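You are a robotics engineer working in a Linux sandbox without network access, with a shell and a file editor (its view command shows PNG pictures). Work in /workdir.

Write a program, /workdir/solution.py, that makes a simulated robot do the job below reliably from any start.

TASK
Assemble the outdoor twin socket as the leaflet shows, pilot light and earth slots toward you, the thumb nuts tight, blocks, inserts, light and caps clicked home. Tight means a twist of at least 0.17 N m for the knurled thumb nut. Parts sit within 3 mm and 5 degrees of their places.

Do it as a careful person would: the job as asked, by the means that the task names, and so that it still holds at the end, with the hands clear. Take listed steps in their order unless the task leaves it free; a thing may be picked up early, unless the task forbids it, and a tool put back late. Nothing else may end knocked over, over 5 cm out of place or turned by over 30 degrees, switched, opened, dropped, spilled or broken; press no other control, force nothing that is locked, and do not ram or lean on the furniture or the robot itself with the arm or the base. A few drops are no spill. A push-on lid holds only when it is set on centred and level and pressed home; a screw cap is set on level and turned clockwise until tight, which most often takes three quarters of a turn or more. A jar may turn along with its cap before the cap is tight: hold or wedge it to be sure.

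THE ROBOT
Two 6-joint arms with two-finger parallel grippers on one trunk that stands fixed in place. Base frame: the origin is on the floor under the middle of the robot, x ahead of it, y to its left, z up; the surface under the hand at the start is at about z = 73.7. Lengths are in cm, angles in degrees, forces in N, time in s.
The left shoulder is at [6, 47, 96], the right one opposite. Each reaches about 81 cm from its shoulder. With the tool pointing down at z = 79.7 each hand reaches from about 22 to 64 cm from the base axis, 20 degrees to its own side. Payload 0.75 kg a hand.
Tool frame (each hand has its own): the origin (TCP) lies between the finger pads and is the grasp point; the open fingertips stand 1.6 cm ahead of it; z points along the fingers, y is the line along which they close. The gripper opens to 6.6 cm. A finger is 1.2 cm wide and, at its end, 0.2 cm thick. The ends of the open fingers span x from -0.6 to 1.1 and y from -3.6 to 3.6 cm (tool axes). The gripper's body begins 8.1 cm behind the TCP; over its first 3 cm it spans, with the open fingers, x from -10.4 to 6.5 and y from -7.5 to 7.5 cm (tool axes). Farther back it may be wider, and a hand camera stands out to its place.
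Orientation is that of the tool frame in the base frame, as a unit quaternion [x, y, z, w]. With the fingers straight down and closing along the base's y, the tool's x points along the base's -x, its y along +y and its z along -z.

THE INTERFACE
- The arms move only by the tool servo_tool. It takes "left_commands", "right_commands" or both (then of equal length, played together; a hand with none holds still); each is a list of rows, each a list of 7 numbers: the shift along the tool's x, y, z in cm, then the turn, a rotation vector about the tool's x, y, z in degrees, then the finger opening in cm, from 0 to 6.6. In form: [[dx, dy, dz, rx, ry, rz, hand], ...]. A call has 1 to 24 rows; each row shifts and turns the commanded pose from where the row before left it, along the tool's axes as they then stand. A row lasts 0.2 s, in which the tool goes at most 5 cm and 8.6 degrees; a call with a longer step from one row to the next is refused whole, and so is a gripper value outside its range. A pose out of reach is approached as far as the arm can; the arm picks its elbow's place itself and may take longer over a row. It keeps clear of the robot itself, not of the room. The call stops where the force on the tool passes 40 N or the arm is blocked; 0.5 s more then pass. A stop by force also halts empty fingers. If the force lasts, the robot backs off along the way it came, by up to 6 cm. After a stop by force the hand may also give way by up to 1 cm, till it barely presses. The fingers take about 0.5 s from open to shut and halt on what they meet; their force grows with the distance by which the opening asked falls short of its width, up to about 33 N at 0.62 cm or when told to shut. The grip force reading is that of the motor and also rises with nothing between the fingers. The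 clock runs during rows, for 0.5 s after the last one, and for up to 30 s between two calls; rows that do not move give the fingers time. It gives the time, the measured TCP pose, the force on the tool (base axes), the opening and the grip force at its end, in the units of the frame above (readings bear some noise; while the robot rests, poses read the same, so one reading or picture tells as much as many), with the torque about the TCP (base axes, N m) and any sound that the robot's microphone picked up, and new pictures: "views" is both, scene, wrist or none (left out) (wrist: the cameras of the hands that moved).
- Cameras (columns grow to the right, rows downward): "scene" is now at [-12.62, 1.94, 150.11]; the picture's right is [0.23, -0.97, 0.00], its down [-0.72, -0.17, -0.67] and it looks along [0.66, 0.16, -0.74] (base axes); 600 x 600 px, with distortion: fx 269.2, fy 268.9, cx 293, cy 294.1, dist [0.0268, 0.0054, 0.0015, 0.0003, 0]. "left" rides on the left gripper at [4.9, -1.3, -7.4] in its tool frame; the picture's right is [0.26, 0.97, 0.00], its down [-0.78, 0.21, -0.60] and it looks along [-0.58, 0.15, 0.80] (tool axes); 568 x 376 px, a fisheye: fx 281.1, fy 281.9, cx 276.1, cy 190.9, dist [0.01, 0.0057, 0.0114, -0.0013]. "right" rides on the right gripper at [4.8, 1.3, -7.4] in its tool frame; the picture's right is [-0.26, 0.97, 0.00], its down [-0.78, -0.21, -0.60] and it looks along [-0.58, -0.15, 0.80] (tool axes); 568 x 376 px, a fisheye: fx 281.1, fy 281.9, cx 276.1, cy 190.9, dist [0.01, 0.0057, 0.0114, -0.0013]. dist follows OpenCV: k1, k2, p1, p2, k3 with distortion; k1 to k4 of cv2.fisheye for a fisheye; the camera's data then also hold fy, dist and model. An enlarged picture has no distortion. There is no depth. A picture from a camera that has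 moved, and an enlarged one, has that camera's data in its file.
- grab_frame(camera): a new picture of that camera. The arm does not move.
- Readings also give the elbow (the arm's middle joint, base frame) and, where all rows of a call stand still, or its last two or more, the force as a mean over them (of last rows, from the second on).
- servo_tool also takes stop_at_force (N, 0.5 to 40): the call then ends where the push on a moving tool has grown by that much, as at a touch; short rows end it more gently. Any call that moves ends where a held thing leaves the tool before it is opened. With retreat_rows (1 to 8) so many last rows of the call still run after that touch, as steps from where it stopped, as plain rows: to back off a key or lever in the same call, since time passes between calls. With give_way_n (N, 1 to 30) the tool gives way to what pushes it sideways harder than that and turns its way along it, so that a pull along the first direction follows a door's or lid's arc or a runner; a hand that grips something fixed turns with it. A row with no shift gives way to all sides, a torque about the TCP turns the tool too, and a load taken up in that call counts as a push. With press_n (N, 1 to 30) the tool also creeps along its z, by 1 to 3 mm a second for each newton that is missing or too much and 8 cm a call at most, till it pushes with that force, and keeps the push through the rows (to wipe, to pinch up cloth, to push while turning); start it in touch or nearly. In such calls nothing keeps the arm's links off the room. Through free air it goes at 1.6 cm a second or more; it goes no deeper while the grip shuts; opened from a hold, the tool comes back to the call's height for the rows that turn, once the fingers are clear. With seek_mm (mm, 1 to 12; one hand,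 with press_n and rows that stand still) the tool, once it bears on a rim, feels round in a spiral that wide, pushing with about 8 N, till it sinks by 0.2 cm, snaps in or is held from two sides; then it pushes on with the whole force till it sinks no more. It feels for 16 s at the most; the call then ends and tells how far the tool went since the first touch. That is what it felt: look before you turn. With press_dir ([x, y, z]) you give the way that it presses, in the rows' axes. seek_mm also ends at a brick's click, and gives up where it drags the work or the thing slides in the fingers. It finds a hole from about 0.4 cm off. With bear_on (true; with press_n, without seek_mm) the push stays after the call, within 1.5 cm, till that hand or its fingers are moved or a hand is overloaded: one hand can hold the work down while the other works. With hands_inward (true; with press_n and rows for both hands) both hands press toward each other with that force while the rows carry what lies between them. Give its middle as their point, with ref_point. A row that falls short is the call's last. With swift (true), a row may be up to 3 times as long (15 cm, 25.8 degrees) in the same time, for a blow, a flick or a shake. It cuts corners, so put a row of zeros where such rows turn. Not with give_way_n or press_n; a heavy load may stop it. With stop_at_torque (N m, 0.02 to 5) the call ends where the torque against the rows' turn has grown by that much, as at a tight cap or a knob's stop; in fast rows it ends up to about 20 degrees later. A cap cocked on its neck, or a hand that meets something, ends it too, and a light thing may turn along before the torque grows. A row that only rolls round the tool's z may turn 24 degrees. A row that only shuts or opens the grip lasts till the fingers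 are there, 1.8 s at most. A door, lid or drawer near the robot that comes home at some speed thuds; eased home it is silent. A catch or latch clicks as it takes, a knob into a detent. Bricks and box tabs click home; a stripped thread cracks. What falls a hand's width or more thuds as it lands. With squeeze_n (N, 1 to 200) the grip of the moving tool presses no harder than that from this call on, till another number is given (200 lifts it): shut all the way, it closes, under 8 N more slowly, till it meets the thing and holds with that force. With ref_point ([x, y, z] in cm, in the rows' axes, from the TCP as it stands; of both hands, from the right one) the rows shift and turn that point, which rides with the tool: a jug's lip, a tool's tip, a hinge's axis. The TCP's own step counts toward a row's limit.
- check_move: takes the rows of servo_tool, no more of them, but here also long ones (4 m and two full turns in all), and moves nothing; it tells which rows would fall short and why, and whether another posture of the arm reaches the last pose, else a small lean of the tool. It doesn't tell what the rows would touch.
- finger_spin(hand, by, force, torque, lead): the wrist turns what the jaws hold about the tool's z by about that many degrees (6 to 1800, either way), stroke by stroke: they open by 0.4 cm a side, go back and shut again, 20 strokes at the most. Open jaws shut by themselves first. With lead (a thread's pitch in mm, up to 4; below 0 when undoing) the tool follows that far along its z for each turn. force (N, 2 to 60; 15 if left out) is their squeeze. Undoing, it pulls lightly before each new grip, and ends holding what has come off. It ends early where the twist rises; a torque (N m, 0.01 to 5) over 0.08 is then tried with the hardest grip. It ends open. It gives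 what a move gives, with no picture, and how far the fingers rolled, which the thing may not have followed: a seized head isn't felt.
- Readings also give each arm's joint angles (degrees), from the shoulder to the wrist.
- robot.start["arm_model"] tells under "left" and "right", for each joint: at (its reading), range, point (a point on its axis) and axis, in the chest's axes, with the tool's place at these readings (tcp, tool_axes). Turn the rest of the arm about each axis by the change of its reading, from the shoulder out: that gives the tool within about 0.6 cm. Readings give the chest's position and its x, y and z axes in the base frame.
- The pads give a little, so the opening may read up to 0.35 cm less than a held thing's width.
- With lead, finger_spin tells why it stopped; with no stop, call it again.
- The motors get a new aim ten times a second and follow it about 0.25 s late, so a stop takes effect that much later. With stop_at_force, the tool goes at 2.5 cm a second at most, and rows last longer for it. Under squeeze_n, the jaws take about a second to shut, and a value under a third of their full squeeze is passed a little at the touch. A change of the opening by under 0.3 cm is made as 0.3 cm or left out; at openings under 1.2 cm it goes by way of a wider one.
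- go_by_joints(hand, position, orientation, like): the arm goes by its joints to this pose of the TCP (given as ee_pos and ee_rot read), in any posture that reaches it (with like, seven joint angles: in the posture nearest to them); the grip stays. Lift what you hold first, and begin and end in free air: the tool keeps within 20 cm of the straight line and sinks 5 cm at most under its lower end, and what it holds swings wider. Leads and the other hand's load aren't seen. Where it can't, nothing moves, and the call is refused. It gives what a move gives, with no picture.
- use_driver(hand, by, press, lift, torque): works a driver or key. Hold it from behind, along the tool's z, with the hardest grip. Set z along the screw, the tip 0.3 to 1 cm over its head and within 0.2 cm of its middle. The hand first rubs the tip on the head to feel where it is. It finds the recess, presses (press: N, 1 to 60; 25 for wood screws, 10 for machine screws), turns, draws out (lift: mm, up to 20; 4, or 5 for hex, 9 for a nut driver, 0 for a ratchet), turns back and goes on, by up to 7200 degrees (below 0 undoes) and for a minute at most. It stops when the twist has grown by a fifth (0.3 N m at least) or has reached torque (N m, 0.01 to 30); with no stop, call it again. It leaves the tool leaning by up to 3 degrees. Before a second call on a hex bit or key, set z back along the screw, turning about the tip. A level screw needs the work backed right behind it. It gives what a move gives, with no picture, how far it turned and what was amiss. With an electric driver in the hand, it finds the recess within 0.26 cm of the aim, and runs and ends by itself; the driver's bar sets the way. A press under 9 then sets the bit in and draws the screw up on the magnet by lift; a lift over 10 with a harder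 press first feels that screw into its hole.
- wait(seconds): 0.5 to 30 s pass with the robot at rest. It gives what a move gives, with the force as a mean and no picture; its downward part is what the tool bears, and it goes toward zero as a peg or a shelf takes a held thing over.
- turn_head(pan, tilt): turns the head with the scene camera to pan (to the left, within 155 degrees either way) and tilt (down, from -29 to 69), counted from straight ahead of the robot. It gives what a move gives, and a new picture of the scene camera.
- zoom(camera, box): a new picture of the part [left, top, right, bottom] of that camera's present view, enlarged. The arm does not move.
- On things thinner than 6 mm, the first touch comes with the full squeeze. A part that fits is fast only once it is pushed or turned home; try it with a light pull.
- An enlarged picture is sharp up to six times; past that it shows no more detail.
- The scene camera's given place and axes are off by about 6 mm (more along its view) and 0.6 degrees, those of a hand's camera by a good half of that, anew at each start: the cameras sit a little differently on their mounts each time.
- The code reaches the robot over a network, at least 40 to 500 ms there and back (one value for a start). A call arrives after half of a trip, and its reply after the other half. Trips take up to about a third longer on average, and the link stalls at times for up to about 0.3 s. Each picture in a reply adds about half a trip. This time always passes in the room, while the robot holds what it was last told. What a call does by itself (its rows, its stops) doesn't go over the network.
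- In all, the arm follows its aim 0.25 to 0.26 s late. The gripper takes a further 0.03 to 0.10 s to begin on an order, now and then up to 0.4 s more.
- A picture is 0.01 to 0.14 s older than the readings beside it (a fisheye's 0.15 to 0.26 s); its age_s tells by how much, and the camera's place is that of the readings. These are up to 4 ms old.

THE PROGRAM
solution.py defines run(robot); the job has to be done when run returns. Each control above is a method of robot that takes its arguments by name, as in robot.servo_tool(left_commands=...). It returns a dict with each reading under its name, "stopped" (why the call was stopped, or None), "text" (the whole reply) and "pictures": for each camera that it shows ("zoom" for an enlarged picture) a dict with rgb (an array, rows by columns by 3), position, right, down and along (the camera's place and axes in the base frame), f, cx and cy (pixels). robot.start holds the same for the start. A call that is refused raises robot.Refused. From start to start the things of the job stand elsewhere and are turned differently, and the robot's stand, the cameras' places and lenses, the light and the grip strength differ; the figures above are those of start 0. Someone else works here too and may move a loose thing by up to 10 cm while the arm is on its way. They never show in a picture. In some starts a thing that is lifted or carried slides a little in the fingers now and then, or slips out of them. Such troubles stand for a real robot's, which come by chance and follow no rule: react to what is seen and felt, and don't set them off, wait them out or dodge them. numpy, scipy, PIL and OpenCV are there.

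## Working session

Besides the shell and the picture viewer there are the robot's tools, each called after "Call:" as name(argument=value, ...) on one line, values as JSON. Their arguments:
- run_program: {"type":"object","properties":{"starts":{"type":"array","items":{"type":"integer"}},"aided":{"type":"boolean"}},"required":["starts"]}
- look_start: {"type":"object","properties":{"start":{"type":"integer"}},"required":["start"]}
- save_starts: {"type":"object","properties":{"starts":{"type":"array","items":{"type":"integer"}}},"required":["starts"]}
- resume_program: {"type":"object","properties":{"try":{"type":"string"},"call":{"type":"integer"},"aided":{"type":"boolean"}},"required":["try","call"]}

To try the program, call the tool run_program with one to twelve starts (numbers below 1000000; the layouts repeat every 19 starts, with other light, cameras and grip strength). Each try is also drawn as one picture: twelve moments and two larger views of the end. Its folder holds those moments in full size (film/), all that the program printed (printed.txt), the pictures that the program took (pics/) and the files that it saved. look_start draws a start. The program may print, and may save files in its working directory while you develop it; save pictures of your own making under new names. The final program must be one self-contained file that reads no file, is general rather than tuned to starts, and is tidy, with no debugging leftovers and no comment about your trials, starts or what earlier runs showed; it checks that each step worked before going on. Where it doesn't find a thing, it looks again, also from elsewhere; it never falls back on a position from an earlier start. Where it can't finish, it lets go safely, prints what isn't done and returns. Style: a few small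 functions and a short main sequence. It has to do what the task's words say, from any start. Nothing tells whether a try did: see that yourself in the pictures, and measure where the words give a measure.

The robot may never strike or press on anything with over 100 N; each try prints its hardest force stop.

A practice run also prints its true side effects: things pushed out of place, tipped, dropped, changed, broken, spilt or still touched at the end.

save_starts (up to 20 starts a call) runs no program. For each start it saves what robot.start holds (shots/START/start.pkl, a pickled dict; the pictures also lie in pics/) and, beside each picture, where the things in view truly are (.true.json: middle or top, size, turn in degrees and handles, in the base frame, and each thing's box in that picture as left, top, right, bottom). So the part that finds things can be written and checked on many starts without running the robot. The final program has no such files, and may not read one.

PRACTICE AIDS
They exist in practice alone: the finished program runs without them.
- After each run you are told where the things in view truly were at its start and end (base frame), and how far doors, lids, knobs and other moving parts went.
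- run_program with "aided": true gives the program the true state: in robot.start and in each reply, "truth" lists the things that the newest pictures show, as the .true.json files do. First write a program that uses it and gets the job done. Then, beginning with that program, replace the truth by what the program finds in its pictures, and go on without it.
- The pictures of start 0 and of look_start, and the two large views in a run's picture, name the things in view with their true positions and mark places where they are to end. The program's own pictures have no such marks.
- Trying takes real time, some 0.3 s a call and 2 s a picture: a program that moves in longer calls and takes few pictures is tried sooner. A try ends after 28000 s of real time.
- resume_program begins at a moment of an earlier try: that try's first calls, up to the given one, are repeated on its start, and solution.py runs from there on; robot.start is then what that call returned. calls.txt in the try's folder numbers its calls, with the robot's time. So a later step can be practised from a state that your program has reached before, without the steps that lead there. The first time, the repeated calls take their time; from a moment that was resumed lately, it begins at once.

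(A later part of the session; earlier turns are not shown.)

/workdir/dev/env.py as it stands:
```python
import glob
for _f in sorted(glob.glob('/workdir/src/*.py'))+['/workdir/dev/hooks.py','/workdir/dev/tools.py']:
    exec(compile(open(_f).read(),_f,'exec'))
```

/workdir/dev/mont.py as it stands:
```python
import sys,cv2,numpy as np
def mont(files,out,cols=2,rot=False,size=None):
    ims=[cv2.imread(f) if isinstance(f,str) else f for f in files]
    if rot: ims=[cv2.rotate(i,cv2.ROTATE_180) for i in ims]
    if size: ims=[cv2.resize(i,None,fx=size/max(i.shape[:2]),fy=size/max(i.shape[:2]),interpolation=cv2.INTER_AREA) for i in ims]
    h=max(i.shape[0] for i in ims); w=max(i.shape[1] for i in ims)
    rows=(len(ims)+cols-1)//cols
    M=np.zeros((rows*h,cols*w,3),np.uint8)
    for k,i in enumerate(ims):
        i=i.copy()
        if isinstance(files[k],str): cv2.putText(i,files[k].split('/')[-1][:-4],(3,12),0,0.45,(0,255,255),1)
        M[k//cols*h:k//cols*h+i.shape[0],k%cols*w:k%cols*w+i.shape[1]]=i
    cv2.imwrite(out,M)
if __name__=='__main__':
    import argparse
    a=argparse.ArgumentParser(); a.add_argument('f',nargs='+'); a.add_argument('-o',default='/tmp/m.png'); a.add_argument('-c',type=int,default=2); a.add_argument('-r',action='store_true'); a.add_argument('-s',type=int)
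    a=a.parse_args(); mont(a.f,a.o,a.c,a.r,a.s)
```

```bash
cd /workdir; cat src/h_bench.py
```

```text
# ---------------------------------------------------------------- the bench

KIT = {PANEL: 1, GASKET: 1, **dict.fromkeys(BLOCKS.values(), 1), NUT: 4, CAP: 2, INSERT: 2, LIGHT: 1, GROMMET: 2}
AHEAD = (48, 0, 75)      # the middle of what the hands reach, in the base frame
NOOKS = [(11, -5, 0), (11, 6, 0)]      # what the box hides from the head
EVERYWHERE = [None, *NOOKS, *((x, y, 0) for y in (-16, -29, -42, -3, 10, 23, 36) for x in (-14, -1, 12))]


class Part:
    def __init__(self, kind, pose):
        self.kind, self.pose = kind, pose
        self.fitted = self.clicked = self.dropped = self.stuck = False

    @property
    def middle(self):
        return middle_of(self.kind, self.pose)

    @property
    def foot(self):
        return foot_of(self.kind, self.pose)

    @property
    def at_box(self):
        return (abs(self.middle[:2]) < (5.4, 9)).all()


class Bench:
    """The robot and what it knows of the things before it."""

    def __init__(self, robot):
        self.robot, self.parts, self.refuted, self.hints, self.hold, self.box = robot, [], [], {}, None, np.eye(4)
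        self.arms = [Arm(robot, side) for side in ('left', 'right')]
        self.gazes = collections.deque([(0, 52), (20, 48), (-20, 48), (0, 40)])
        self.head = self.jig = self.leaflet = None

    def head_view(self, point, radius):
        picture = enlarge(self.robot, 'scene', carry(inv(self.head) @ self.jig, [point])[0], radius)
        return View(picture, inv(self.jig) @ picture_pose(picture))

    def find_jig(self):
        """Tries the box at each large blue patch, and then fits the whole jig and the leaflet."""
        for arm in self.arms:
            arm.move([arm.rest])
        pan, tilt = self.gazes[0]
        self.head, self.jig = picture_pose(self.robot.turn_head(pan=pan, tilt=tilt)['pictures']['scene']), shift(AHEAD)
        view = self.head_view((0, 0, 0), 52)
        _, _, sizes, middles = cv2.connectedComponentsWithStats(view.likeness(PANEL.colour).astype(np.uint8))
        guesses = view.on_plane(middles[np.argsort(-sizes[:, 4])[1:5]], 3) - 3 * Z
        fits = [self.head_view(at + 3 * Z, 16).locate(BOX, shift(at), doubt([1.5, 1.5, 1.5, .6, .6, 7]), 4000) for at in guesses]
        box = max(fits, key=lambda fit: fit.score)
        if box.match < .55:
            self.gazes.rotate(-1)
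            raise Setback('the box is not to be seen')
        self.jig = self.jig @ view.locate(BOX_ON_JIG, box.pose, 9 * inv(box.info) + doubt([.1] * 6)).pose
        self.leaflet = find_leaflet(self.head_view((20, -10, 0), 36))
        level = shift(self.jig[:3, 3]) @ turn(Z, untwist(self.jig)[5])
        for arm in self.arms:
            arm.set_base(inv(level))
        self.parts = []
        log('jig', untwist(self.jig), box.match, 'leaflet', untwist(self.leaflet))  # DEV

    def things(self, *but):
        return [*((p.kind.shape, p.pose) for p in self.parts if p not in but), (BOX, self.box),
                (JIG, np.eye(4)), (BACK, np.eye(4)), (LEAFLET, self.leaflet), *((BODY, arm.base) for arm in self.arms)]

    def relief(self, but=None):
        return Relief(self.things(but))

    def explained(self, view, but=None):
        for thing in self.things(but):
            view.explain(*thing)
        return view

    def missing(self, kind):
        return KIT[kind] - sum(part.kind is kind for part in self.parts)

    def loose(self, kind=None):
        return [part for part in self.parts if not part.fitted and kind in (None, part.kind)]

    def admit(self, part):
        """Adds a part that has been sighted, if such a one is missing and nothing else stands there."""
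        apart = all(shape.distance(carry(inv(pose), [part.middle]))[0] > .2 for shape, pose in self.things())
        if self.missing(part.kind) and (apart or part.kind is GASKET):
            self.parts.append(part)
        return part in self.parts

    def collect(self, views, places, radius):
        """Adds the missing parts that these views show round these places, and notes what they only hint at."""
        sights = [(min(views, key=lambda v: abs(v.project([at]) / v.size - .5).max()), at, radius) for at in np.array(places, float)]
        for view, step in itertools.product(views, STEPS[:len(SEATS)]):
            view.disregard(step.kind.colour, carry(step.goal, rect(.8, 1.3)))      # an empty seat has its block's colour
        for kind in filter(self.missing, KIT):
            for fit in spot(kind, sights, self.missing(kind) + 2, 3):
                part = Part(kind, fit.pose)
                doubts = sum(other.kind is kind and same_place(kind, other.pose, part.pose) for other in self.refuted)
                self.hints[part] = fit.score - .05 * doubts ** 2
                if self.hints[part] > (.17 if kind is LIGHT else .27) and self.admit(part):
                    log('found', kind.name, part.middle, 'tilt %d score %.2f' % (angle(fit.pose[:3, 2], Z), fit.score))  # DEV
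                    for view in views:
                        view.explain(kind.shape, fit.pose)

    def survey(self):
        """Looks for the missing parts from the head."""
        self.use(None)
        view = self.head_view((0, 0, 0), 52)
        view.covers = [(part.kind.shape, part.pose, 0) for part in self.parts]
        self.jig = self.jig @ view.locate(BOX_ON_JIG, np.eye(4), doubt([.5, .5, .02, .02, .02, 1])).pose
        views = [self.explained(self.head_view((x, y, 0), 19)) for x in (-9, 11) for y in (-34, -12, 10, 30)]
        self.collect(views, [(x, y, 0) for x in (-14, 0, 14) for y in range(-41, 40, 14)], 7.5)

    def peer(self, place):
        """Looks for the missing parts round a place with a hand's camera."""
        places = np.array([(*place[:2], z) for z in levels(*place + ring(3, n=4))])
        for _, view in itertools.islice(self.close_ups(places[-1], 21, 12), 1):
            self.collect([self.explained(view)], places, 8.)
            snap('peer', view, [(p.kind.shape, p.pose) for p in self.loose()], place)  # DEV

    def search(self, kinds, places):
        """Looks at these places in turn (None: from the head) while a part of these kinds is missing; then goes by the best hints."""
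        self.hints.clear()
        for place in places:
            if any(map(self.missing, kinds)):
                self.survey() if place is None else self.peer(place)
        for part in sorted(self.hints, key=self.hints.get, reverse=True):
            if part.kind in kinds and self.hints[part] > .12:
                if self.missing(part.kind) and part not in self.parts: log('HINT', part.kind.name, part.middle, self.hints[part])  # DEV
                self.admit(part)

    def lose(self, part):
        """Looks for a part that is not where it should be, first round that place."""
        self.parts.remove(part)
        self.peer(part.middle)
        self.refuted.append(part)
        self.search([part.kind], EVERYWHERE)

    def seems_gone(self, part):
        self.use(None)
        view = self.head_view(part.middle, 15)
        view.covers = [(shape, pose, .1) for shape, pose in self.things(part) if shape is not JIG]
        fit = view.locate(part.kind.shape, part.pose, leeway(part.kind, part.pose, (.5, .5, .1, .5, .5, 3)), 600)
        return fit.count > 40 and weigh(view, part.kind, fit).score < .1

    def take_stock(self):
        """Checks from the head that the loose parts lie where they did, and looks for those that do not."""
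        for part in [part for part in self.loose() if not part.at_box and (part.dropped or self.seems_gone(part))]:
            log('GONE', part.kind.name, part.middle, part.dropped)  # DEV
            self.lose(part)

    def confirm(self, part):
        if part.dropped or not self.examine(part):
            self.lose(part)
            raise Setback('it is not where it was')

    def nearest(self, kind, goal):
        if not self.loose(kind):
            self.refuted.clear()
            self.search([kind], EVERYWHERE)
        if not self.loose(kind):
            raise Setback('it is not to be seen')
        return min(self.loose(kind), key=lambda part: norm(part.middle - goal[:3, 3]))

    def use(self, arm):
        """Sends the other arm out of the way."""
        for other in self.arms:
            if other is not arm and not other.resting:
                travel(other, self.relief(), other.rest)

    def tip(self, change):
        """Takes note that the box has tipped onto one of its stops, or off it again."""
        change = change if angle((change @ self.box)[:3, 2], Z) > 2.5 else inv(self.box)
        self.box = change @ self.box
        for part in self.parts:
            if part.at_box or part.fitted:
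                part.pose = change @ part.pose
        raise Setback('the box has tipped')

    def sight_box(self, arm, view, drift=1.):
        """Calibrates the arm on the box and what is fitted to it, if this view shows them well."""
        shape, play = Shape(BOX.step).add(BOX, self.box), doubt(drift * np.array([.06, .06, .04, 0, 0, .2]))
        for part in self.parts:
            if part.fitted:
                shape.add(part.kind.shape, part.pose)
        fit = view.locate(shape, np.eye(4), view.cov + 4 * play + doubt([.05] * 3 + [.25] * 3, view.pose))
        shoved = view.locate(shape, np.eye(4), view.cov + doubt([.6, .6, .4, 2, 4, 2]), 3000)
        if drift and shoved.count > 100 and shoved.match > max(fit.match + .1, .55):
            log('SHOVED', fit.match, shoved.match, untwist(shoved.pose))  # DEV
            if angle(shoved.pose[:3, 2], Z) > (1.5 if angle(self.box[:3, 2], Z) > 1 else 3):
                self.tip(shoved.pose)
            fit, play = shoved, doubt([.6, .6, .05, 0, 0, 2])
        snap('box', view, [(shape, fit.pose)], fit.match, fit.count, untwist(fit.pose))  # DEV
        if fit.match > .4 and fit.count > 30:
            for each in self.arms:
                each.cov[:6, :6] += play
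            arm.learn(view, fit, view.joints, .4 * drift)
            change = arm.camera_at(view.joints)[0] @ inv(view.pose)
            for other in self.arms:
                if fit is shoved and other is not arm:
                    other.base = change @ other.base
            view.pose, view.covers = change @ view.pose, [(shape, change @ pose, grow) for shape, pose, grow in view.covers]

    def calibrate(self, arm):
        """Shows the box and its own fingers to the hand's camera, in postures as unlike as can be."""
        self.use(arm)
        relief = self.relief()
        tools, costs, _ = viewpoints(arm, relief, 6 * Z, 20)
        postures = arm.joints_at(tools[costs < costs.min() + 3])
        chosen = [postures[postures[:, 5].argmin()]]
        for _ in range(5):
            chosen.append(postures[norm((postures[:, None] - chosen) * (0, 0, 0, 1, 1, .4), axis=2).min(1).argmax()])
        for k, joints in enumerate(sorted(chosen, key=lambda q: q[5])):
            arm.opening = OPEN if k % 2 else 3.
            travel(arm, relief, joints)
            arm.grip(arm.opening)
            view = arm.look(3 * Z, 14)
            fingers, tool = fingers_shape(round(arm.width, 2)), view.covers.pop()[1]
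            fit = view.locate(fingers, tool, doubt([.05] * 6) + adjoint(arm.mount) @ arm.cov[12:, 12:] @ adjoint(arm.mount).T)
            snap('fingers', view, [(fingers, fit.pose)], fit.match, untwist(inv(tool) @ fit.pose))  # DEV
            arm.learn(view, fit, None)
            view.covers.append((fingers, fit.pose, .12))
            self.sight_box(arm, view, drift=0)
        log('calibrated', arm.side, untwist(inv(arm.base)), arm.offsets, untwist(inv(arm.given_mount) @ arm.mount))  # DEV

    def close_ups(self, point, distance, radius):
        """Yields the arm that sees this point best and its view of it, from another side each time."""
        relief = self.relief()
        options = [(arm, *viewpoints(arm, relief, point, distance)) for arm in self.arms]
        arm, tools, costs, directions = min(options, key=lambda o: np.sort(o[2])[:60].clip(0, 20).mean() + .7 * o[0].resting)
        self.use(arm)
        costs += RNG.uniform(0, .3, len(costs))
        while np.isfinite(costs.min()):
            best = np.argmin(costs + abs(arm.joints_at(tools) - arm.joints).max(1) / 200)
            costs += 32 * (directions @ directions[best] - .75).clip(0)
            arm.opening = OPEN
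            travel(arm, relief, arm.joints_at(tools[best]))
            yield arm, arm.look(point, radius)

    def examine(self, part):
        """Finds out just how a part lies, from several sides if one leaves it unclear."""
        kind, ways = part.kind, []
        for least, (_, view) in zip((.1, .18, .26), self.close_ups(part.middle, 12 + kind.radius * 1.5, kind.field)):
            self.explained(view, part)
            if ways:
                fits = [seat_fit(view, kind, way.pose) for way in ways]
                ways = [fit._replace(score=fit.score + way.score) for fit, way in zip(fits, ways)]
            else:
                known = seat_fit(view, kind, part.pose)
                ways = [known._replace(score=known.score + .02), *spot(kind, [(view, part.foot, 2.)], 1, 7)]
                best = max(ways, key=lambda way: way.score)
                ways += [seat_fit(view, kind, pose) for pose in best.pose @ kind.lookalikes if best.match < .72 or kind is GROMMET]
            ways = [way._replace(score=way.score - .1 * (kind is GROMMET and grooved(view, way.pose))) for way in ways]
            ways.sort(key=lambda way: -way.score)
            ways = [way for k, way in enumerate(ways) if not any(same_attitude(kind, way.pose, w.pose, 20) for w in ways[:k])]
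            snap('examine', view, [(kind.shape, w.pose) for w in ways[:1]], kind.name, 'tilt %d' % angle(ways[0].pose[:3, 2], Z), np.array([(w.score, w.match) for w in ways[:3]]).ravel())  # DEV
            if ways[0].score < least:
                ways = []
                continue
            part.pose = ways[0].pose
            if len(ways) == 1 or ways[0].score > ways[1].score + .05:
                break
        return bool(ways)

    def inspect(self, arm, part, step):
        """How a part sits in its seat, as a twist from its goal; None if it is not there."""
        kind, view = part.kind, arm.look(middle_of(part.kind, step.goal), max(8, part.kind.radius + 2))
        view.covers.append((kind.shape, part.pose, .2))
        self.sight_box(arm, view)
        view.covers[1:] = [(shape, pose, -.05) for shape, pose in self.things(part)]
        guesses = [part.pose, *(shift(share * step.entry * Z) @ step.goal for share in (0, .3, .6))]
        fit = max((view.locate(kind.shape, guess, doubt([.1, .1, .2, 2, 2, 2]), 600) for guess in guesses), key=lambda f: f.proof)
        off = min(untwist(inv(step.goal) @ fit.pose @ kind.twins), key=norm)
        snap('inspect', view, [(kind.shape, fit.pose)], kind.name, fit.match, fit.count, weigh(view, kind, fit).score, off)  # DEV
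        if fit.match > .45 and (part.clicked or kind is NUT or weigh(view, kind, fit).score > .21 and off[2] > -.3):
            part.pose, part.dropped = fit.pose, False
            if norm(off[:2]) < .4 and norm(off[3:5]) < 9 and off[2] < step.entry:
                return off
```

```bash
cd /workdir; cat src/i_act.py src/j_nut.py; head -40 src/a_geom.py; cat dev/hooks.py dev/e14.py
```

```text
# ---------------------------------------------------------------- handling

DIP = .6 * np.eye(6)[1]      # a small nod of the shoulder


def settle(arm, tool, point, within):
    """Brings the tool to a pose until this point of it is near enough to its place."""
    for k, slack in enumerate((1, 1, 1.2, 1.4, 1.6, 2, 2)):
        miss = (carry(arm.pose, [point]) - carry(tool, [point]))[0]
        log('      settle', miss, arm.joints - arm.joints_at(tool))  # DEV
        if norm(miss / within) < slack:
            return
        if k and norm(miss) > 1 and miss[2] > 0:
            break
        arm.slide(tool, trust=TRUST * (slack < 1.5))
    raise Blocked('the hand does not get there')


def bear_down(arm, point, force):
    """Commands that make this point of the tool push with that force."""
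    slope = (adjoint(shift(-point)) @ forward(arm.side, arm.joints + arm.offsets)[1])[:3]
    torques = np.degrees(force @ arm.pose[:3, :3] @ slope)
    return arm.joints + torques / STIFFNESS + FRICTION * np.clip(torques / 50, -1, 1)


def press(arm, box, point, most):
    """Presses ever harder, leaning toward the middle of the box, until something clicks."""
    way, newtons = box[:3, :3] @ unit(-Z - .04 * X * carry(inv(box) @ arm.pose, [point])[0]), 6
    while newtons < 1.5 * most:
        arm.play([bear_down(arm, point, newtons * way)] * 4, .3)
        log('   push', newtons, carry(arm.pose, [point])[0], arm.force, arm.width)  # DEV
        if arm.clicked or norm(arm.force) > most:
            break
        newtons += 5 if norm(arm.force) < 27 else 2.5
    arm.play([bear_down(arm, point, 2 * way)] * 2, .3)
    log('   eased', carry(arm.pose, [point])[0], arm.force, arm.torque)  # DEV


def reach_for(bench, part, plan):
    """Brings the open fingers round a part, with a last look at it on the way."""
    arm, kind = plan.arm, part.kind
    arm.tried.append(part.pose @ plan.tool)
    bench.use(arm)
    arm.opening = min(plan.span + PLAY, OPEN)
    travel(arm, bench.relief(), arm.joints_at(above(part.pose @ plan.tool, 3.5)))
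    view = bench.explained(arm.look(part.middle, kind.field), part)
    fit = view.locate(kind.shape, part.pose, leeway(kind, part.pose, (.35, .35, .2, .5, .5, 3)), 600)
    snap('pick', view, [(kind.shape, fit.pose)], fit.match, fit.count, untwist(inv(part.pose) @ fit.pose))  # DEV
    if fit.count > 30:
        if fit.match < .45:
            raise Setback('it is not where it was')
        part.pose = fit.pose
    settle(arm, above(part.pose @ plan.tool, 1.6), TIP, (.3, .3, .6))
    settle(arm, part.pose @ plan.tool, TIP, (.25, .25, .2))


class Hold:
    """A part in a hand, from the moment that the fingers close on it."""

    def __init__(self, bench, part, plan):
        arm, straight = plan.arm, part.kind.grasps[plan.index]
        self.bench, self.arm, self.part, self.origin, self.width = bench, arm, part, part.pose, part.kind.widths[plan.index]
        off = untwist(shift(-TIP) @ inv(part.pose @ straight) @ arm.pose @ shift(TIP)) * (1, 0, 1, 0, 1, 0)
        self.first_grasp = self.grasp = straight @ shift(TIP) @ twist(off) @ shift(-TIP)
        self.spots = []      # where the hand has tried to put it down
        bench.hold, self.seated, arm.clicked = self, False, False
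        arm.grip(0)
        log('gripped', arm.width, 'of', self.width, 'force', arm.reply[arm.side + '_grip_force'], 'off', off)  # DEV
        if self.has_it():
            arm.slide(above(part.pose @ plan.tool, 2.5))
        self.check()

    def has_it(self):
        return abs(self.arm.width - self.width + .1) < min(.5, .4 * self.width)

    def check(self, at_box=False):
        """Makes sure that the part is in the fingers, and sees how it sits there."""
        arm, kind = self.arm, self.part.kind
        if not self.has_it():
            raise Setback('it is not in the fingers')
        view = arm.look(middle_of(kind, arm.pose @ inv(self.grasp)), max(kind.field - .5, 6.5 * at_box))
        tool, play = view.covers[0][1], np.array((.12, .05, .12, 1.2, 2.5, 1.2))
        view.covers[1:] = [(BOX, self.bench.box, .15)]
        fit, slid = (view.locate(kind.shape, tool @ inv(self.grasp), doubt(play * wider, self.grasp @ shift(TIP)), 1000)
                     for wider in (1, (4, 1, 4, 1, 4, 2) if at_box else 4))
        fit = better(fit, [slid], .12)
        snap('held', view, [(kind.shape, fit.pose)], fit.match, untwist(shift(-TIP) @ inv(tool) @ fit.pose @ self.grasp @ shift(TIP)), 'n', fit.count, 'w', arm.width, 'SLID' * (fit is slid))  # DEV
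        if len(view.visible(kind.shape, tool @ inv(self.grasp))[0]) > 35:
            if fit.match < .35:
                raise Setback('it has slipped')
            self.grasp = inv(fit.pose) @ tool
        if at_box:
            view.covers[1:] = [(kind.shape, tool @ inv(self.grasp), .1)]
            self.bench.sight_box(arm, view)
        self.part.pose = arm.pose @ inv(self.grasp)

    def costs_at(self, poses):
        return hold_costs(self.arm, self.bench.relief(self.part), above(poses @ self.grasp, .3), np.array([self.width - .3]))

    def carry_over(self, pose):
        load = carry(inv(self.grasp), self.part.kind.points)
        travel(self.arm, self.bench.relief(self.part), self.arm.joints_at(pose @ self.grasp), load)

    def miss(self, goal):
        return (self.arm.pose @ inv(self.grasp) - goal)[:3, 3]

    def let_go(self):
        arm = self.arm
        self.part.pose, self.bench.hold = arm.pose @ inv(self.grasp), None
        arm.release(max(self.width, arm.width) + PLAY)
        self.part.clicked = arm.clicked

    def put_down(self, pose):
        self.spots.append(pose)
        self.carry_over(shift(2 * Z) @ pose)
        self.check()
        settle(self.arm, shift(.7 * Z) @ pose @ self.grasp, TIP, (.5, .5, .4))
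        self.arm.slide(shift(-.25 * Z) @ pose @ self.grasp, .2, trust=0)
        log('put', self.miss(pose))  # DEV
        if self.miss(pose)[2] > .6:
            raise Blocked('something lies in the way')
        self.let_go()

    def aim(self, pose):
        """Joint angles that give the part this place and heading, with waist and elbow left as they stand."""
        arm, used, kept = self.arm, [1, 3, 4, 5], [0, 1, 2, 5]
        slope = adjoint(self.grasp) @ forward(arm.side, arm.joints + arm.offsets)[1]
        joints = arm.joints.copy()
        joints[used] += np.linalg.solve(slope[np.ix_(kept, used)], untwist(self.grasp @ inv(arm.pose) @ pose)[kept])
        return joints

    def hover(self, mouth):
        self.check(at_box=True)
        settle(self.arm, mouth @ shift(.7 * Z) @ self.grasp, inv(self.grasp)[:3, 3], (.2, .2, .35))

    def lower(self, mouth):
        """Lowers the part onto its seat by the shoulder alone, which keeps its aim best."""
        self.arm.move(self.aim(mouth) + np.outer((-.4, .3, 1), DIP), .5, TRUST * (FRICTION < .2))
        log('   peck', self.miss(mouth), untwist(inv(mouth) @ self.arm.pose @ inv(self.grasp))[3:], self.arm.force)  # DEV

    def peck(self, mouth):
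        """Lowers the part, and lifts it again unless it has sunk in."""
        self.lower(mouth)
        if self.miss(mouth)[2] < -.25:
            self.check(at_box=True)
            feet = carry(inv(mouth) @ self.part.pose, self.part.kind.points * (1, 1, 0))
            log('   seen', untwist(inv(mouth) @ self.part.pose), feet[:, 2].max())  # DEV
            self.seated = feet[:, 2].max() < -.2
        if not self.seated:
            self.arm.move([self.aim(mouth) - DIP], .5)
        return self.seated

    def insert(self, goal, entry):
        """Finds the seat by touch, feeling round it if need be, and lowers the part into it."""
        mouth = goal @ shift(entry * Z)
        self.carry_over(shift(2 * Z) @ mouth)
        for spread in (0, .12, .24, .18, .32, .08):
            self.hover(mouth)
            if angle(self.grasp[:3, 2], self.first_grasp[:3, 2]) > 8 and np.isinf(self.costs_at(goal[None])[0]):
                raise Setback('it has turned in the fingers')
            sideways = spread * self.arm.pose[:3, 1] * (1, 1, 0)
            for aside in (shift(a * way) for way in (np.cross(sideways, Z), sideways / 2) for a in SIGNS):
                if self.peck(aside @ mouth):
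                    return self.arm.slide(aside @ shift(-.3 * Z) @ goal @ self.grasp, .1, trust=0)
        raise Setback('it does not go in')


# ---------------------------------------------------------------- the thumb nuts

TIGHT = .22      # N m: the twist that is asked for, and the wrist's own friction


def swing(arm, tools, pace, torque):
    """Carries the hand through these poses; tells whether the twist against it grew by that torque or the fingers slipped."""
    try:
        arm.play(arm.lead(arm.joints_at(tools)), pace, stop_at_torque=torque)
    except Setback as why:
        if 'torque' not in str(why) and 'left the tool' not in str(why):
            raise
        return True
    return False


def way_back(arm, tools):
    return tools[norm(tools - arm.pose, axis=(1, 2)).argmin()::-1]


def set_on(hold, mouth, arc, within):
    """Lowers a nut onto its stud and turns it. Unless the thread keeps it in the middle, it is turned back and lifted."""
    arm = hold.arm
    hold.lower(mouth)
    hold.seated = True
    hold.check(at_box=True)
    sight = (hold.part.pose - arm.pose @ arm.mount)[:3, 3]
    too_high = np.clip(hold.miss(mouth)[2] + .12, -.3, .3)      # as it rests on the stud, its distance was misjudged
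    hold.grasp = inv(hold.part.pose) @ shift(.7 * too_high * sight / sight[2]) @ arm.pose
    log('   seen', untwist(inv(mouth) @ arm.pose @ inv(hold.grasp)), tlog('nut'))  # DEV
    if norm(hold.miss(mouth)[:2]) < within and hold.miss(mouth)[2] < .05:
        tools = shift((hold.miss(mouth)[2] - .3) * Z) @ mouth @ arc @ hold.grasp
        swing(arm, tools, .9, .2)
        log('first stroke', len(arc) * 10, untwist(shift(.52 * Z) @ inv(mouth) @ arm.pose @ inv(hold.grasp)), arm.force, arm.torque)  # DEV
        if norm(hold.miss(mouth)[:2]) < within + .09:
            return True
        swing(arm, way_back(arm, tools), .9, 1.)
    arm.move(hold.aim(mouth @ turn(Z, 8)) + np.outer((1, 1, -1), DIP), .5)
    hold.seated = False
    return False


def start_nut(hold, goal, entry):
    """Sets a nut on its stud and gives it the first turn."""
    mouth = goal @ shift(entry * Z)
    hold.carry_over(shift(2 * Z) @ mouth)
    for _ in range(4):
        hold.hover(mouth)
        length = stroke_lengths(hold.arm, goal @ HEADINGS @ hold.grasp, hold.costs_at(goal @ HEADINGS))[0]
        if any(set_on(hold, mouth, turn(Z, -np.arange(0, 15 * length + 1, 10)), within) for within in (.16, .18, .2, .2)):
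            return
    raise Setback('it does not go on')


def longest_stroke(bench, part, goal):
    """The arm that can circle farthest round a nut, and its tool poses in clockwise order."""
    relief, grasps = bench.relief(part), NUT.grasps[abs(NUT.grasps[:, 1, 1]) > .999]
    tools = (goal @ HEADINGS)[:, None] @ grasps
    costs = np.array([hold_costs(arm, relief, tools, np.array([3.])) for arm in bench.arms])
    lengths = np.array([stroke_lengths(arm, tools, cost) for arm, cost in zip(bench.arms, costs)])
    best = which, first, index = np.unravel_index((lengths - costs / 2).argmax(), costs.shape)
    if lengths[best] < 2:
        raise Setback('the fingers do not get at it')
    return bench.arms[which], goal @ turn(Z, 15 * (first - np.arange(lengths[best] + 1))) @ grasps[index]


def wring(arm, tools):
    """Turns a seated nut on in small steps until it is well tight or the fingers slide off; gives the greatest twist felt."""
    twists = []
    for tool in tools:
        slid = swing(arm, tool[None], .5, 1.)
        twists.append(arm.torque[2])
        if slid or twists[-1] > 1.3 * TIGHT:
            break
    log('  wring', np.array(twists), arm.width)  # DEV
    return max(twists)


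def tighten(bench, part, step):
    """Turns a nut stroke by stroke, with the hand circling round the stud, until it is tight."""
    arm, arc = longest_stroke(bench, part, step.goal)
    log('arc', arm.side, len(arc) * 15 - 15, 'tilt', angle(arc[0][:3, 2], -Z), arm.joints_at(arc[[0, -1]]).round().ravel())  # DEV
    bench.use(arm)
    arm.opening, seated = 4., False
    travel(arm, bench.relief(), arm.joints_at(above(arc[0], 2.5)))
    for _ in range(4 + 200 // (len(arc) - 1)):
        off = bench.inspect(arm, part, step)
        log('  truth', tlog('nut'))  # DEV
        if off is None:
            raise Setback('it is not on its stud')
        tools = above(arc, max(off[2], -.1))
        settle(arm, tools[0], TIP, (.3, .3, .25))
        arm.grip(0)
        tight = seated and wring(arm, tools[1:6]) > TIGHT and off[2] < .25
        seated = not seated and (swing(arm, above(tools[1:], -.05), 1.3, .13) or arm.torque[2] > .17)
        log('  stroke', seated, tight, untwist(inv(step.goal) @ arm.pose @ inv(tools[0]) @ step.goal), arm.force, arm.torque, arm.width)  # DEV
        back = above(way_back(arm, tools), .8)
        if arm.width < 1.5:      # the fingers have shut beside the nut, and would shove it as they open
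            arm.slide(above(arm.pose, 1.5))
        arm.grip(4.)
        if tight:
            return arm.slide(above(back[0], 2.5))
        arm.move(arm.joints_at(np.r_[back, tools[:1]]), 1.3)
    raise Setback('it does not get tight')
import collections
import contextlib
import functools
import itertools
import os

os.environ.setdefault('OPENBLAS_NUM_THREADS', '1')

import cv2
import numpy as np
from scipy.spatial import ConvexHull, cKDTree
from scipy.spatial.transform import Rotation

cv2.setNumThreads(1)
norm, inv = np.linalg.norm, np.linalg.inv
X, Y, Z = np.eye(3)
SIGNS = (1, -1)


# ---------------------------------------------------------------- poses (4 x 4, cm)

def shift(*p):
    pose = np.eye(4)
    pose[:3, 3] = np.ravel(p)
    return pose


def twist(v):
    """Pose(s) from a shift in cm and a rotation vector in degrees."""
    rows = np.array(v, float).reshape(-1, 6)
    pose = np.zeros((len(rows), 4, 4))
    pose[:, :3, :3] = Rotation.from_rotvec(rows[:, 3:], degrees=True).as_matrix()
    pose[:, :3, 3], pose[:, 3, 3] = rows[:, :3], 1
    return pose.reshape(np.shape(v)[:-1] + (4, 4))


def untwist(pose):
    return np.concatenate([pose[..., :3, 3], Rotation.from_matrix(pose[..., :3, :3]).as_rotvec(degrees=True)], -1)




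# ================================================================ development only
import pickle, time, copy, traceback
np.set_printoptions(precision=2, suppress=True, linewidth=220)
class Counted:
    def __init__(s, robot): s.r, s.n, s.t, s.start, s.Refused = robot, 0, 0., robot.start, robot.Refused
    def __getattr__(s, name):
        def call(**k):
            s.n += 1
            r = getattr(s.r, name)(**k); s.t = r.get('time', s.t)
            if r.get('truth'): DEV['truth'] = r['truth']['things'] if isinstance(r['truth'], dict) else r['truth']
            extra = [l for l in r['text'].split('\n') if l.strip() and not l.strip().startswith(('time', 'left_', 'right_', 'chest', 'head pan', 'left joints', 'right joints', 'stops so far'))]
            if extra and name not in ('zoom', 'turn_head'): log('  >>', ' | '.join(extra)[:300])
            return r
        return call
DEV = dict(robot=None, snaps=0, file=None)
def log(*a):
    r = DEV['robot']
    if DEV['file'] is None: DEV['file'] = open('log.txt', 'w') if r else __import__('sys').stdout
    print('[%d %.0f]' % (r.n, r.t) if r else '', *['%.2f' % x if isinstance(x, float) else x for x in a], file=DEV['file'], flush=True)
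def tlog(name):
    tr = DEV.get('truth') or []
    for t in tr:
        if 'panel' in t['name']: DEV['panel'] = t
    p = DEV.get('panel')
    if not p: return ''
    P = shift(*p['centre'][:2], p['foot_top_z'][0] + .6) @ turn(Z, p['yaw'] % 180 - 90)
    rel = [(carry(inv(P), [t['centre']])[0].round(2), t['yaw'], t['tilt']) for t in tr if name in t['name']]
    return 'T %s P %s %s %s' % (' '.join('%s %s %s' % r for r in rel if r[0][2] > -2), p['centre'], p['yaw'], p['tilt'])
def snap(name, view, items, *text):
    DEV['snaps'] += 1; n = '%03d_%s' % (DEV['snaps'], name); log('   #' + n, *text); os.makedirs('snaps', exist_ok=True)
    im = (255 * (view.rgb[..., ::-1] / 255.) ** .7).astype('u1').copy()
    for k, (s, p) in enumerate(items):
        for u in view.project(carry(p, view.visible(s, p)[0])):
            cv2.circle(im, tuple(int(x) for x in u * 16), 13, [(0, 255, 0), (255, 0, 255), (0, 255, 255)][k % 3], -1, cv2.LINE_AA, 4)
    cv2.imwrite('snaps/%s.jpg' % n, im, [cv2.IMWRITE_JPEG_QUALITY, 88])
    with open('snaps/%s.pkl' % n, 'wb') as f:
        Saver(f).dump(dict(jpg=cv2.imencode('.jpg', view.rgb[..., ::-1], [cv2.IMWRITE_JPEG_QUALITY, 97, cv2.IMWRITE_JPEG_SAMPLING_FACTOR, cv2.IMWRITE_JPEG_SAMPLING_FACTOR_444])[1], f=view.f, cx=view.centre[0] + .5, cy=view.centre[1] + .5, pose=view.pose, covers=view.covers, items=items, explained=np.packbits(view.explained)))
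def _named():
    kinds = [*BLOCKS.values(), GROMMET, GASKET, PANEL, NUT, INSERT, LIGHT, CAP]
    return {**{k.name: k for k in kinds}, **{k.name + '.shape': k.shape for k in kinds}, 'robot': DEV['robot'],
            **{k: globals()[k] for k in 'BODY BOX JIG BACK LEAFLET Shape Arm Bench Part View Fit Hold'.split()}}
class Saver(pickle.Pickler):
    def persistent_id(s, o):
        if not hasattr(s, 'ids'): s.ids = {id(v): k for k, v in _named().items() if v is not None}
        return s.ids.get(id(o))
class Loader(pickle.Unpickler):
    def persistent_load(s, k): return _named()[k]
def checkpoint(bench, name):
    r = DEV['robot']; log('CHECKPOINT', name, 'cpu %.0f' % time.process_time()); os.makedirs('state', exist_ok=True)
    lens = {c: {**p, 'rgb': np.zeros(p['rgb'].shape[:2] + (0,))} for c, p in r.start['pictures'].items()}
    with open('state/%d.pkl' % r.n, 'wb') as f: Saver(f).dump((bench, lens, r.n, r.t))
def resumed(robot):
    """The state saved at the moment that this try resumes, if any."""
    DEV['robot'] = robot = Counted(robot)
    if robot.start['time'] < 1: return robot, None
    import glob
    best = None
    for fn in sorted(glob.glob('/workdir/runs/*/state/*.pkl'), reverse=True)[:600]:
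        try: bench, lens, n, t = Loader(open(fn, 'rb')).load()
        except Exception: continue
        d = abs(t - robot.start['time']) / 30 + sum(norm(np.array(a.reply[a.side + '_joint angles']) - robot.start[a.side + '_joint angles']) for a in bench.arms)
        if best is None or d < best[0]: best = d, fn, bench, lens, n
    robot.start = {**robot.start, 'pictures': best[3]}; robot.n = best[4]; log('RESUMED', best[:2])
    return robot, best[2]
def loadsnap(fn):
    d = Loader(open(fn, 'rb')).load(); d['rgb'] = cv2.imdecode(d['jpg'], 1)[..., ::-1].copy(); v = View(d, d['pose'], d['covers'])
    v.explained = np.unpackbits(d['explained']).reshape(v.explained.shape); return v, d['items']
def run(robot):
    robot, bench = resumed(robot)
    try:
        if bench is None: bench = Bench(robot); assert get_ready(bench); bench.step = 0
        while bench.step < STOP:
            checkpoint(bench, '%d %s' % (bench.step, STEPS[bench.step].kind.name))
            ok = persist(bench, carry_out, STEPS[bench.step]); log('STEP', bench.step, ok)
            if not ok: break
            bench.step += 1
        bench.use(None)
    except Exception: log(traceback.format_exc())
```

```bash
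cd /workdir; ls runs | tail -6; cat dev/lg.sh; cat dev/t_lean.py; R=$(ls -d runs/036*146*); echo $R; awk -F'[][ ]' '$2>=340 && $2<=490' $R/log.txt | grep -v settle | cut -c1-170 | head -90
```

```text
035_start142
035_start143
036_start141
036_start144
036_start145
036_start146
#!/bin/bash
# lg.sh run pattern
sed -E "s/ *>> (left|right) joints allow a turn about the tool's z of: \[[^]]*\]( \|)?//" runs/$1/log.txt | grep -vE '^\[[0-9]+ [0-9]+\] *$' | grep -E "${2:-.}" | grep -vE "${3:-^$}" | sed -E 's/ +/ /g; s/\[ /[/g; s/ \]/]/g' | cut -c1-200
exec(open('/workdir/dev/env.py').read())
kind=eval(sys.argv[1]); ims=[]
for a in sys.argv[2:]:
    fn,place=a.split('@'); place=np.array(eval(place),float)
    v,items=loadsnap(glob.glob(fn+'*.pkl')[0]); t=time.time()
    v.covers=[c for c in v.covers if c[0] is not kind.shape]; v.explained[:]=0; cs=v.covers[1:]; v.covers=v.covers[:1]
    for s,p,_ in cs: v.explain(s,p)
    places=np.array([(*place[:2], z) for z in levels(*place + ring(3, n=4))])
    fits=spot(kind,[(v,p,8.) for p in places],3,3)
    print(fn[-10:],'%.1fs'%(time.time()-t))
    for f in fits[:int(os.environ.get("N",3))]: print('   %.2f %.2f'%(f.score,f.match),f.count,untwist(f.pose).round(1),'tilt %d'%angle(f.pose[:3,2],Z))
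    ims.append(draw(v,[(kind.shape,f.pose) for f in fits[:1]]))
sheet(ims,4,400)
runs/036_start146
[340 711] put [ 0.01 -0.26  0.03]
[341 712]    limp [-10.05  10.7    1.25] [ 0.7 -1.3 -1.1] [0.01 0.01 0.03]
[347 723]    #090_examine red block tilt 0 [0.51 0.8  0.37 0.75 0.22 0.55]
[347 723] plan left cost 3.8 take 0.4 w 1.60 tilt 6 skew [-0. -0.  0.] [-48.  36.  93.  -3.  47.  15.]
[350 727]    #091_pick 0.76 283 [-0.04  0.03  0.02  0.12  0.07  0.05]
[353 732] gripped 1.51 of 1.60 force 33.30 off [-0.07 -0.    0.04  0.    0.05  0.  ]
[355 734]    #092_held 0.76 [-0.    0.02  0.01 -0.66 -0.02 -0.09] n 186 w 1.51 
[355 734] place 0 2 3.42 [0.   4.4  0.41 0.   0.   0.  ] [-44.  60.  44.  -6.  74.  49.]
[358 740] PRACTICE DROP red block row 10 of 14
[358 740] SETBACK the held thing left the tool 
[359 741]    limp [-0.62  4.38 11.26] [-0.2  0.6 -0.2] [ 0.03 -0.02 -0.05]
[383 768]    #093_box 0.77 372 [ 0.04  0.02  0.02  0.11 -0.02  0.11]
[383 768]    #094_inspect red block 0.45 240 0.00 [-0.23  0.28  0.32 -3.21 -7.97 -0.88]
[385 772]    #095_peer [-0.55  4.42 11.07]
[400 793]    #096_peer (11, -5, 0)
[406 808]    #097_peer (11, 6, 0)
[412 824]    #098_peer (-14, -16, 0)
[415 828]    #099_peer (-1, -16, 0)
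[419 834]    #100_peer (12, -16, 0)
[421 838]    #101_peer (-14, -29, 0)
[423 842]    #102_peer (-1, -29, 0)
[425 845]    #103_peer (12, -29, 0)
[427 849]    #104_peer (-14, -42, 0)
[429 852]    #105_peer (-1, -42, 0)
[431 855]    #106_peer (12, -42, 0)
[435 868]    #107_peer (-14, -3, 0)
[437 870]    #108_peer (-1, -3, 0)
[443 888]    #109_peer (12, -3, 0)
[446 893]    #110_peer (-14, 10, 0)
[451 908]    #111_peer (-1, 10, 0)
[453 912]    #112_peer (12, 10, 0)
[455 917]    #113_peer (-14, 23, 0)
[457 920]    #114_peer (-1, 23, 0)
[459 924]    #115_peer (12, 23, 0)
[461 928]    #116_peer (-14, 36, 0)
[463 931]    #117_peer (-1, 36, 0)
[465 934]    #118_peer (12, 36, 0)
[465 934] SETBACK it is not where it was 
[482 942] STEP 1 red block False
[483 942]    #119_failed
[483 942]   FAILED truth [(array([-2.1,  4.6,  0.8]), 80.0, 90)]
[483 942] CHECKPOINT 2 green block cpu 208
[486 956]    #120_examine green block tilt 89 [0.43 0.73 0.21 0.52 0.13 0.44]
[486 956] plan right cost 17.1 take 5.2 w 2.60 tilt 47 skew [-0. -0. -0.] [ 68.  34. 118. -70.  55. 141.]
[489 964]    #121_pick 0.81 293 [-0.06  0.06  0.12 -0.07 -0.2  -0.08]
```

```bash
cd /workdir; R=runs/036_start146; python dev/mont.py $R/snaps/094*.jpg $R/snaps/095*.jpg $R/snaps/108*.jpg $R/snaps/111*.jpg -c 4 -s 450; cat dev/env.py; dev/lg.sh 036_start145 'light|PRACT|SETB|HINT' | tail -20
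```

```text
import glob
for _f in sorted(glob.glob('/workdir/src/*.py'))+['/workdir/dev/hooks.py','/workdir/dev/tools.py']:
    exec(compile(open(_f).read(),_f,'exec'))
[231 482] SETBACK it is not where it was 
[444 889] SETBACK stopped in row 18 (left hand): the held thing left the tool; the commanded pose is now the measured one 
[467 925] SETBACK it is not where it was 
[565 1107] PRACTICE DROP insert row 7 of 17
[565 1107] SETBACK the held thing left the tool 
[671 1328] PRACTICE DROP insert row 0 of 3
[671 1328] SETBACK the held thing left the tool 
[702 1371] SETBACK it is not where it was 
[766 1502] CHECKPOINT 13 light cpu 218
[768 1508] #191_examine light tilt 89 [0.45 0.77 0.14 0.4 0.1 0.4]
[787 1540] #195_examine light tilt 89 [0.33 0.62 0.06 0.37 0.04 0.26]
[798 1563] PRACTICE DROP light row 7 of 15
[798 1563] SETBACK the held thing left the tool 
[811 1580] GONE light [-5.6 -9.7 11.] True
[895 1756] STEP 13 light False
[911 1792] PRACTICE DROP cap row 14 of 18
[911 1792] SETBACK the held thing left the tool 
[940 1834] SETBACK it is not where it was 
[1011 1975] PRACTICE DROP cap row 1 of 14
[1011 1975] SETBACK the held thing left the tool 
```

View /tmp/m.png

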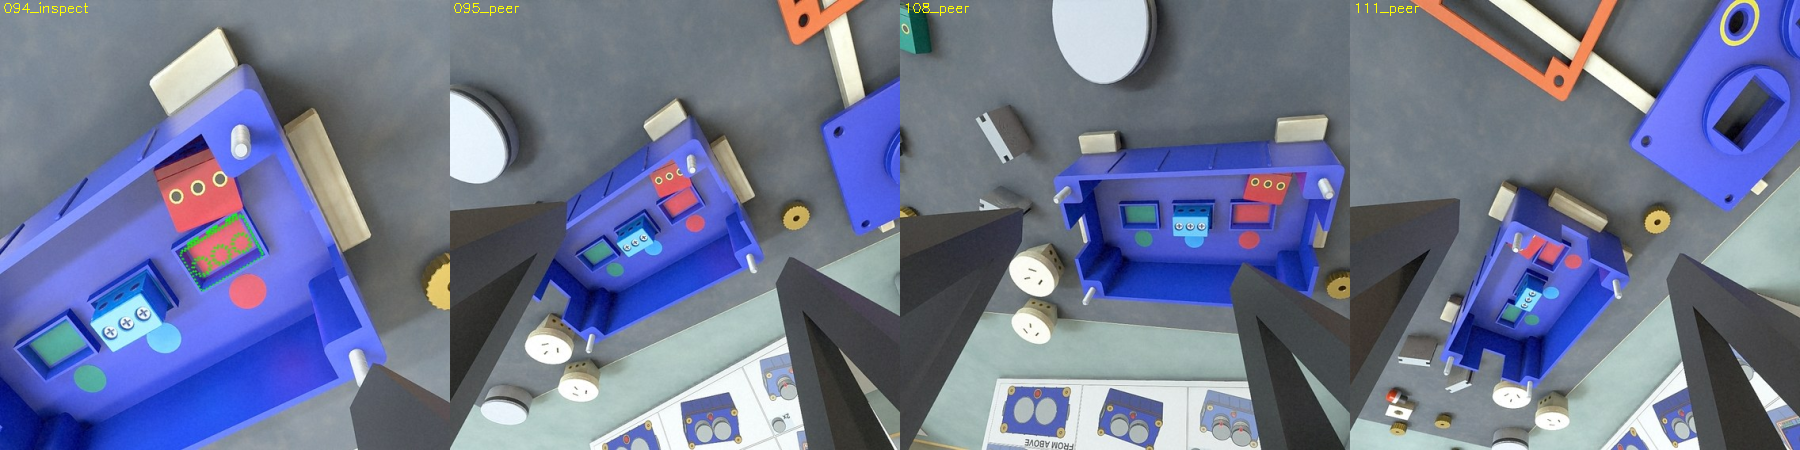

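```bash
cd /workdir; R=runs/036_start146; N=4 python dev/t_lean.py "BLOCKS['red']" $R/snaps/095@-.55,4.4,0 $R/snaps/108@-1,-3,0 $R/snaps/111@-1,10,0; cp /tmp/m.png /tmp/m1.png; cat src/c_view.py | sed -n 1,110p; dev/lg.sh 036_start145 'peer' | tail -32 | head -24
```

```text
/snaps/095 2.2s
   0.11 0.44 201 [  -0.2    4.3    1.1 -111.6   32.2  131.8] tilt 82
   0.07 0.34 191 [-4.1  6.6  7.1  0.  -0.  89.8] tilt 0
   0.05 0.65 51 [  -3.3    6.1    7.9  116.5 -123.3    1.4] tilt 169
   0.04 0.32 158 [ -4.6   5.2   9.1 -62.9  73.   62.7] tilt 89
/snaps/108 2.1s
   0.07 0.36 224 [  -0.1    4.6    1.1 -114.2    8.9  120.8] tilt 86
   0.06 0.46 126 [  -1.9    4.9    2.2 -166.9   15.4    8.7] tilt 166
   0.05 0.29 145 [ -1.5   3.5   1.3 -61.3  73.9  61.5] tilt 89
   0.05 0.38 190 [ -2.9   3.9   8.5  63.6 -72.1 -87.9] tilt 84
/snaps/111 1.9s
   0.05 0.51 120 [   1.1    4.5    1.8 -139.2   -4.3   99.4] tilt 108
   0.02 0.31 85 [-1.6  4.9  1.2 -0.2 90.1  0.2] tilt 90
   -0.00 0.28 41 [-3.1  9.8  7.2 88.6 18.9 18.9] tilt 90
   -0.01 0.33 99 [  1.    5.3   1.7  68.2 -70.9 -71. ] tilt 90


# ---------------------------------------------------------------- seeing

# Of `count` edge samples the share `match` lies on edges of the picture; `proof` counts each such edge only once.
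Fit = collections.namedtuple('Fit', 'pose info match score count proof')
NUDGE = 1e-3
NUDGES = twist(NUDGE * np.eye(6))
RNG = np.random.default_rng(0)


def direction_bins(normals):
    return np.round(np.arctan2(normals[..., 1], normals[..., 0]) * 8 / np.pi).astype(int) % 8


def shares(pixels, normals, miss, pitch):
    """Samples that have found the same piece of an edge share it, and the nearest gets the most."""
    found, claim = pixels + miss[:, None] * normals, 1 / (1 + miss ** 2)
    apart, rivals = cKDTree(found).query(found, 12)
    normals, across = normals[:, None], np.stack([found[rivals] - found[:, None], normals[rivals]])
    beside, parallel = abs((across * normals).sum(-1))
    return claim / ((1 - apart / pitch).clip(0) * (beside < 1.5) * (parallel > .9) * claim[rivals]).sum(1)


class View:
    """An enlarged (pinhole) picture with its camera's pose, and the fitting of shapes to it."""

    def __init__(self, picture, pose, covers=()):
        self.rgb, self.pose, self.covers = picture['rgb'], pose, list(covers)
        self.f, self.centre = picture['f'], np.array([picture['cx'], picture['cy']]) - .5
        self.size = np.array(self.rgb.shape[1::-1])
        self.tone = cv2.GaussianBlur(self.rgb.astype(np.float32), (0, 0), .9)
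        self.maps, self.explained = {}, np.zeros(self.rgb.shape[:2], np.uint8)

    def pixels(self, points):
        """Where points that are given in the camera's frame show."""
        return points[..., :2] / np.maximum(points[..., 2:], .1) * self.f + self.centre

    def project(self, points):
        return self.pixels(carry(inv(self.pose), points))

    def from_above(self, point, radius, scale):
        """What the camera would show round this point if it faced down, at so many pixels to the cm."""
        pose, half = shift(self.pose[:3, 3]) @ DOWN, int(radius * scale)
        x, y, z = scale * carry(inv(pose), [point])[0]
        lens = lambda f, cx, cy: np.array([[f, 0, cx], [0, f, cy], [0, 0, 1]])
        warp = lens(z, half - x, half - y) @ (inv(pose) @ self.pose)[:3, :3] @ inv(lens(self.f, *self.centre))
        rgb = cv2.GaussianBlur(self.rgb, (0, 0), .3 * self.f / norm([x, y, z]))
        rgb = cv2.warpPerspective(rgb, warp, (2 * half, 2 * half), borderMode=cv2.BORDER_REPLICATE)
        return View(dict(rgb=rgb, f=z, cx=half - x + .5, cy=half - y + .5), pose)

    def likeness(self, colour):
        """Which pixels have this colour."""
        if colour not in self.maps:
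            hue, saturation, value = cv2.split(cv2.cvtColor(self.tone, cv2.COLOR_RGB2HSV))
            least = colour[2] * np.where(value > 235, .35, 1)
            self.maps[colour] = ((abs((hue - colour[0] + 180) % 360 - 180) < colour[1] + 2 / (saturation + .001))
                                 & (saturation >= least) & (saturation <= colour[3]) & (value > 25))
        return self.maps[colour]

    def disregard(self, colour, corners):
        cv2.fillConvexPoly(self.likeness(colour).view(np.uint8), self.project(corners).round().astype(np.int32), 0)

    def explain(self, shape, pose):
        """Marks a thing as known: it covers what is behind it, and its edges are no sign of anything else."""
        points, along, _ = self.visible(shape, pose)
        strokes = np.stack([self.project(carry(pose, points + a * shape.step / 2 * along)) for a in SIGNS], 1)
        cv2.polylines(self.explained, list(strokes.round().astype(np.int32)), False, 1, 4)
        self.covers.append((shape, pose, -.1))

    def on_plane(self, pixels, height):
        pixels = np.atleast_2d(pixels)
        rays = np.c_[(pixels - self.centre) / self.f, np.ones(len(pixels))] @ self.pose[:3, :3].T
        return self.pose[:3, 3] + rays * (height - self.pose[2, 3]) / rays[:, 2:]

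    def shows(self, points):
        """Which points are in the picture and not covered by something else."""
        pixels = self.project(points)
        shown = ((pixels > 4) & (pixels < self.size - 5)).all(1)
        shown[shown] = self.explained[tuple(pixels[shown, ::-1].round().astype(int).T)] == 0
        for shape, pose, grow in self.covers:
            back = inv(pose)
            shown[shown] = ~shape.hides((back @ self.pose)[:3, 3], carry(back, points[shown]), grow)
        return shown

    def visible(self, shape, pose):
        eye = (inv(pose) @ self.pose)[:3, 3]
        points, along = shape.outline(eye)
        keep = norm(np.cross(along, unit(points - eye)), axis=1) > .25
        keep[keep] = ~shape.hides(eye, points[keep])
        keep[keep] = self.shows(carry(pose, points[keep]))
        return points[keep], along[keep], keep

    def trace(self, pose, points, along):
        """Pixels and normals of edge samples, and how far each moves along its normal with a twist of the shape."""
        seen = inv(self.pose) @ pose
        pixels = self.pixels(carry(seen, points))
        normals = unit(self.pixels(carry(seen, points + .01 * along)) - pixels) @ [[0, 1], [-1, 0]]
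        moved = self.pixels(carry(seen @ NUDGES, points)) - pixels
        return pixels, normals, (moved * normals).sum(-1).T / NUDGE

    def edge_map(self, blur):
        """For eight directions, how much of an edge lies near each pixel."""
        if 0 not in self.maps:
            gx, gy = (cv2.Sobel(np.sqrt(self.tone + 12), cv2.CV_32F, *order, scale=2.25) for order in ((1, 0), (0, 1)))
            cos, sin = (cv2.GaussianBlur(m.sum(2), (0, 0), 1) for m in (gx * gx - gy * gy, 2 * gx * gy))
            power = np.hypot(cos, sin) + 1e-6
            gain = 1 / (power + 3.) * (.6 + .4 * power / (power + 150.))
            self.maps[0] = [(gain * (2 * (cos * np.cos(a) + sin * np.sin(a)) - power)).clip(0).astype(np.float32)
                            for a in np.arange(8) * np.pi / 4]
[224 469] #058_peer [9.29 -25.78 1.26]
[226 474] #059_peer [14.68 -10.26 0.06]
[231 482] #062_peer [-1.7 2.62 9.76]
[467 925] #118_peer [-0.04 0.11 10.12]
[583 1137] #146_peer [-3.75 -9.65 11.87]
[691 1361] #173_peer [0.07 2.91 13.11]
[814 1592] #198_peer [-5.6 -9.7 11.]
[829 1616] #199_peer (11, -5, 0)
[836 1634] #200_peer (11, 6, 0)
[839 1639] #201_peer (-14, -16, 0)
[844 1656] #202_peer (-1, -16, 0)
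[846 1659] #203_peer (12, -16, 0)
[849 1666] #204_peer (-14, -29, 0)
[852 1670] #205_peer (-1, -29, 0)
[854 1674] #206_peer (12, -29, 0)
[857 1680] #207_peer (-14, -42, 0)
[860 1685] #208_peer (-1, -42, 0)
[862 1688] #209_peer (12, -42, 0)
[864 1694] #210_peer (-14, -3, 0)
[866 1697] #211_peer (-1, -3, 0)
[869 1703] #212_peer (12, -3, 0)
[875 1720] #213_peer (-14, 10, 0)
[877 1724] #214_peer (-1, 10, 0)
[879 1727] #215_peer (12, 10, 0)
```

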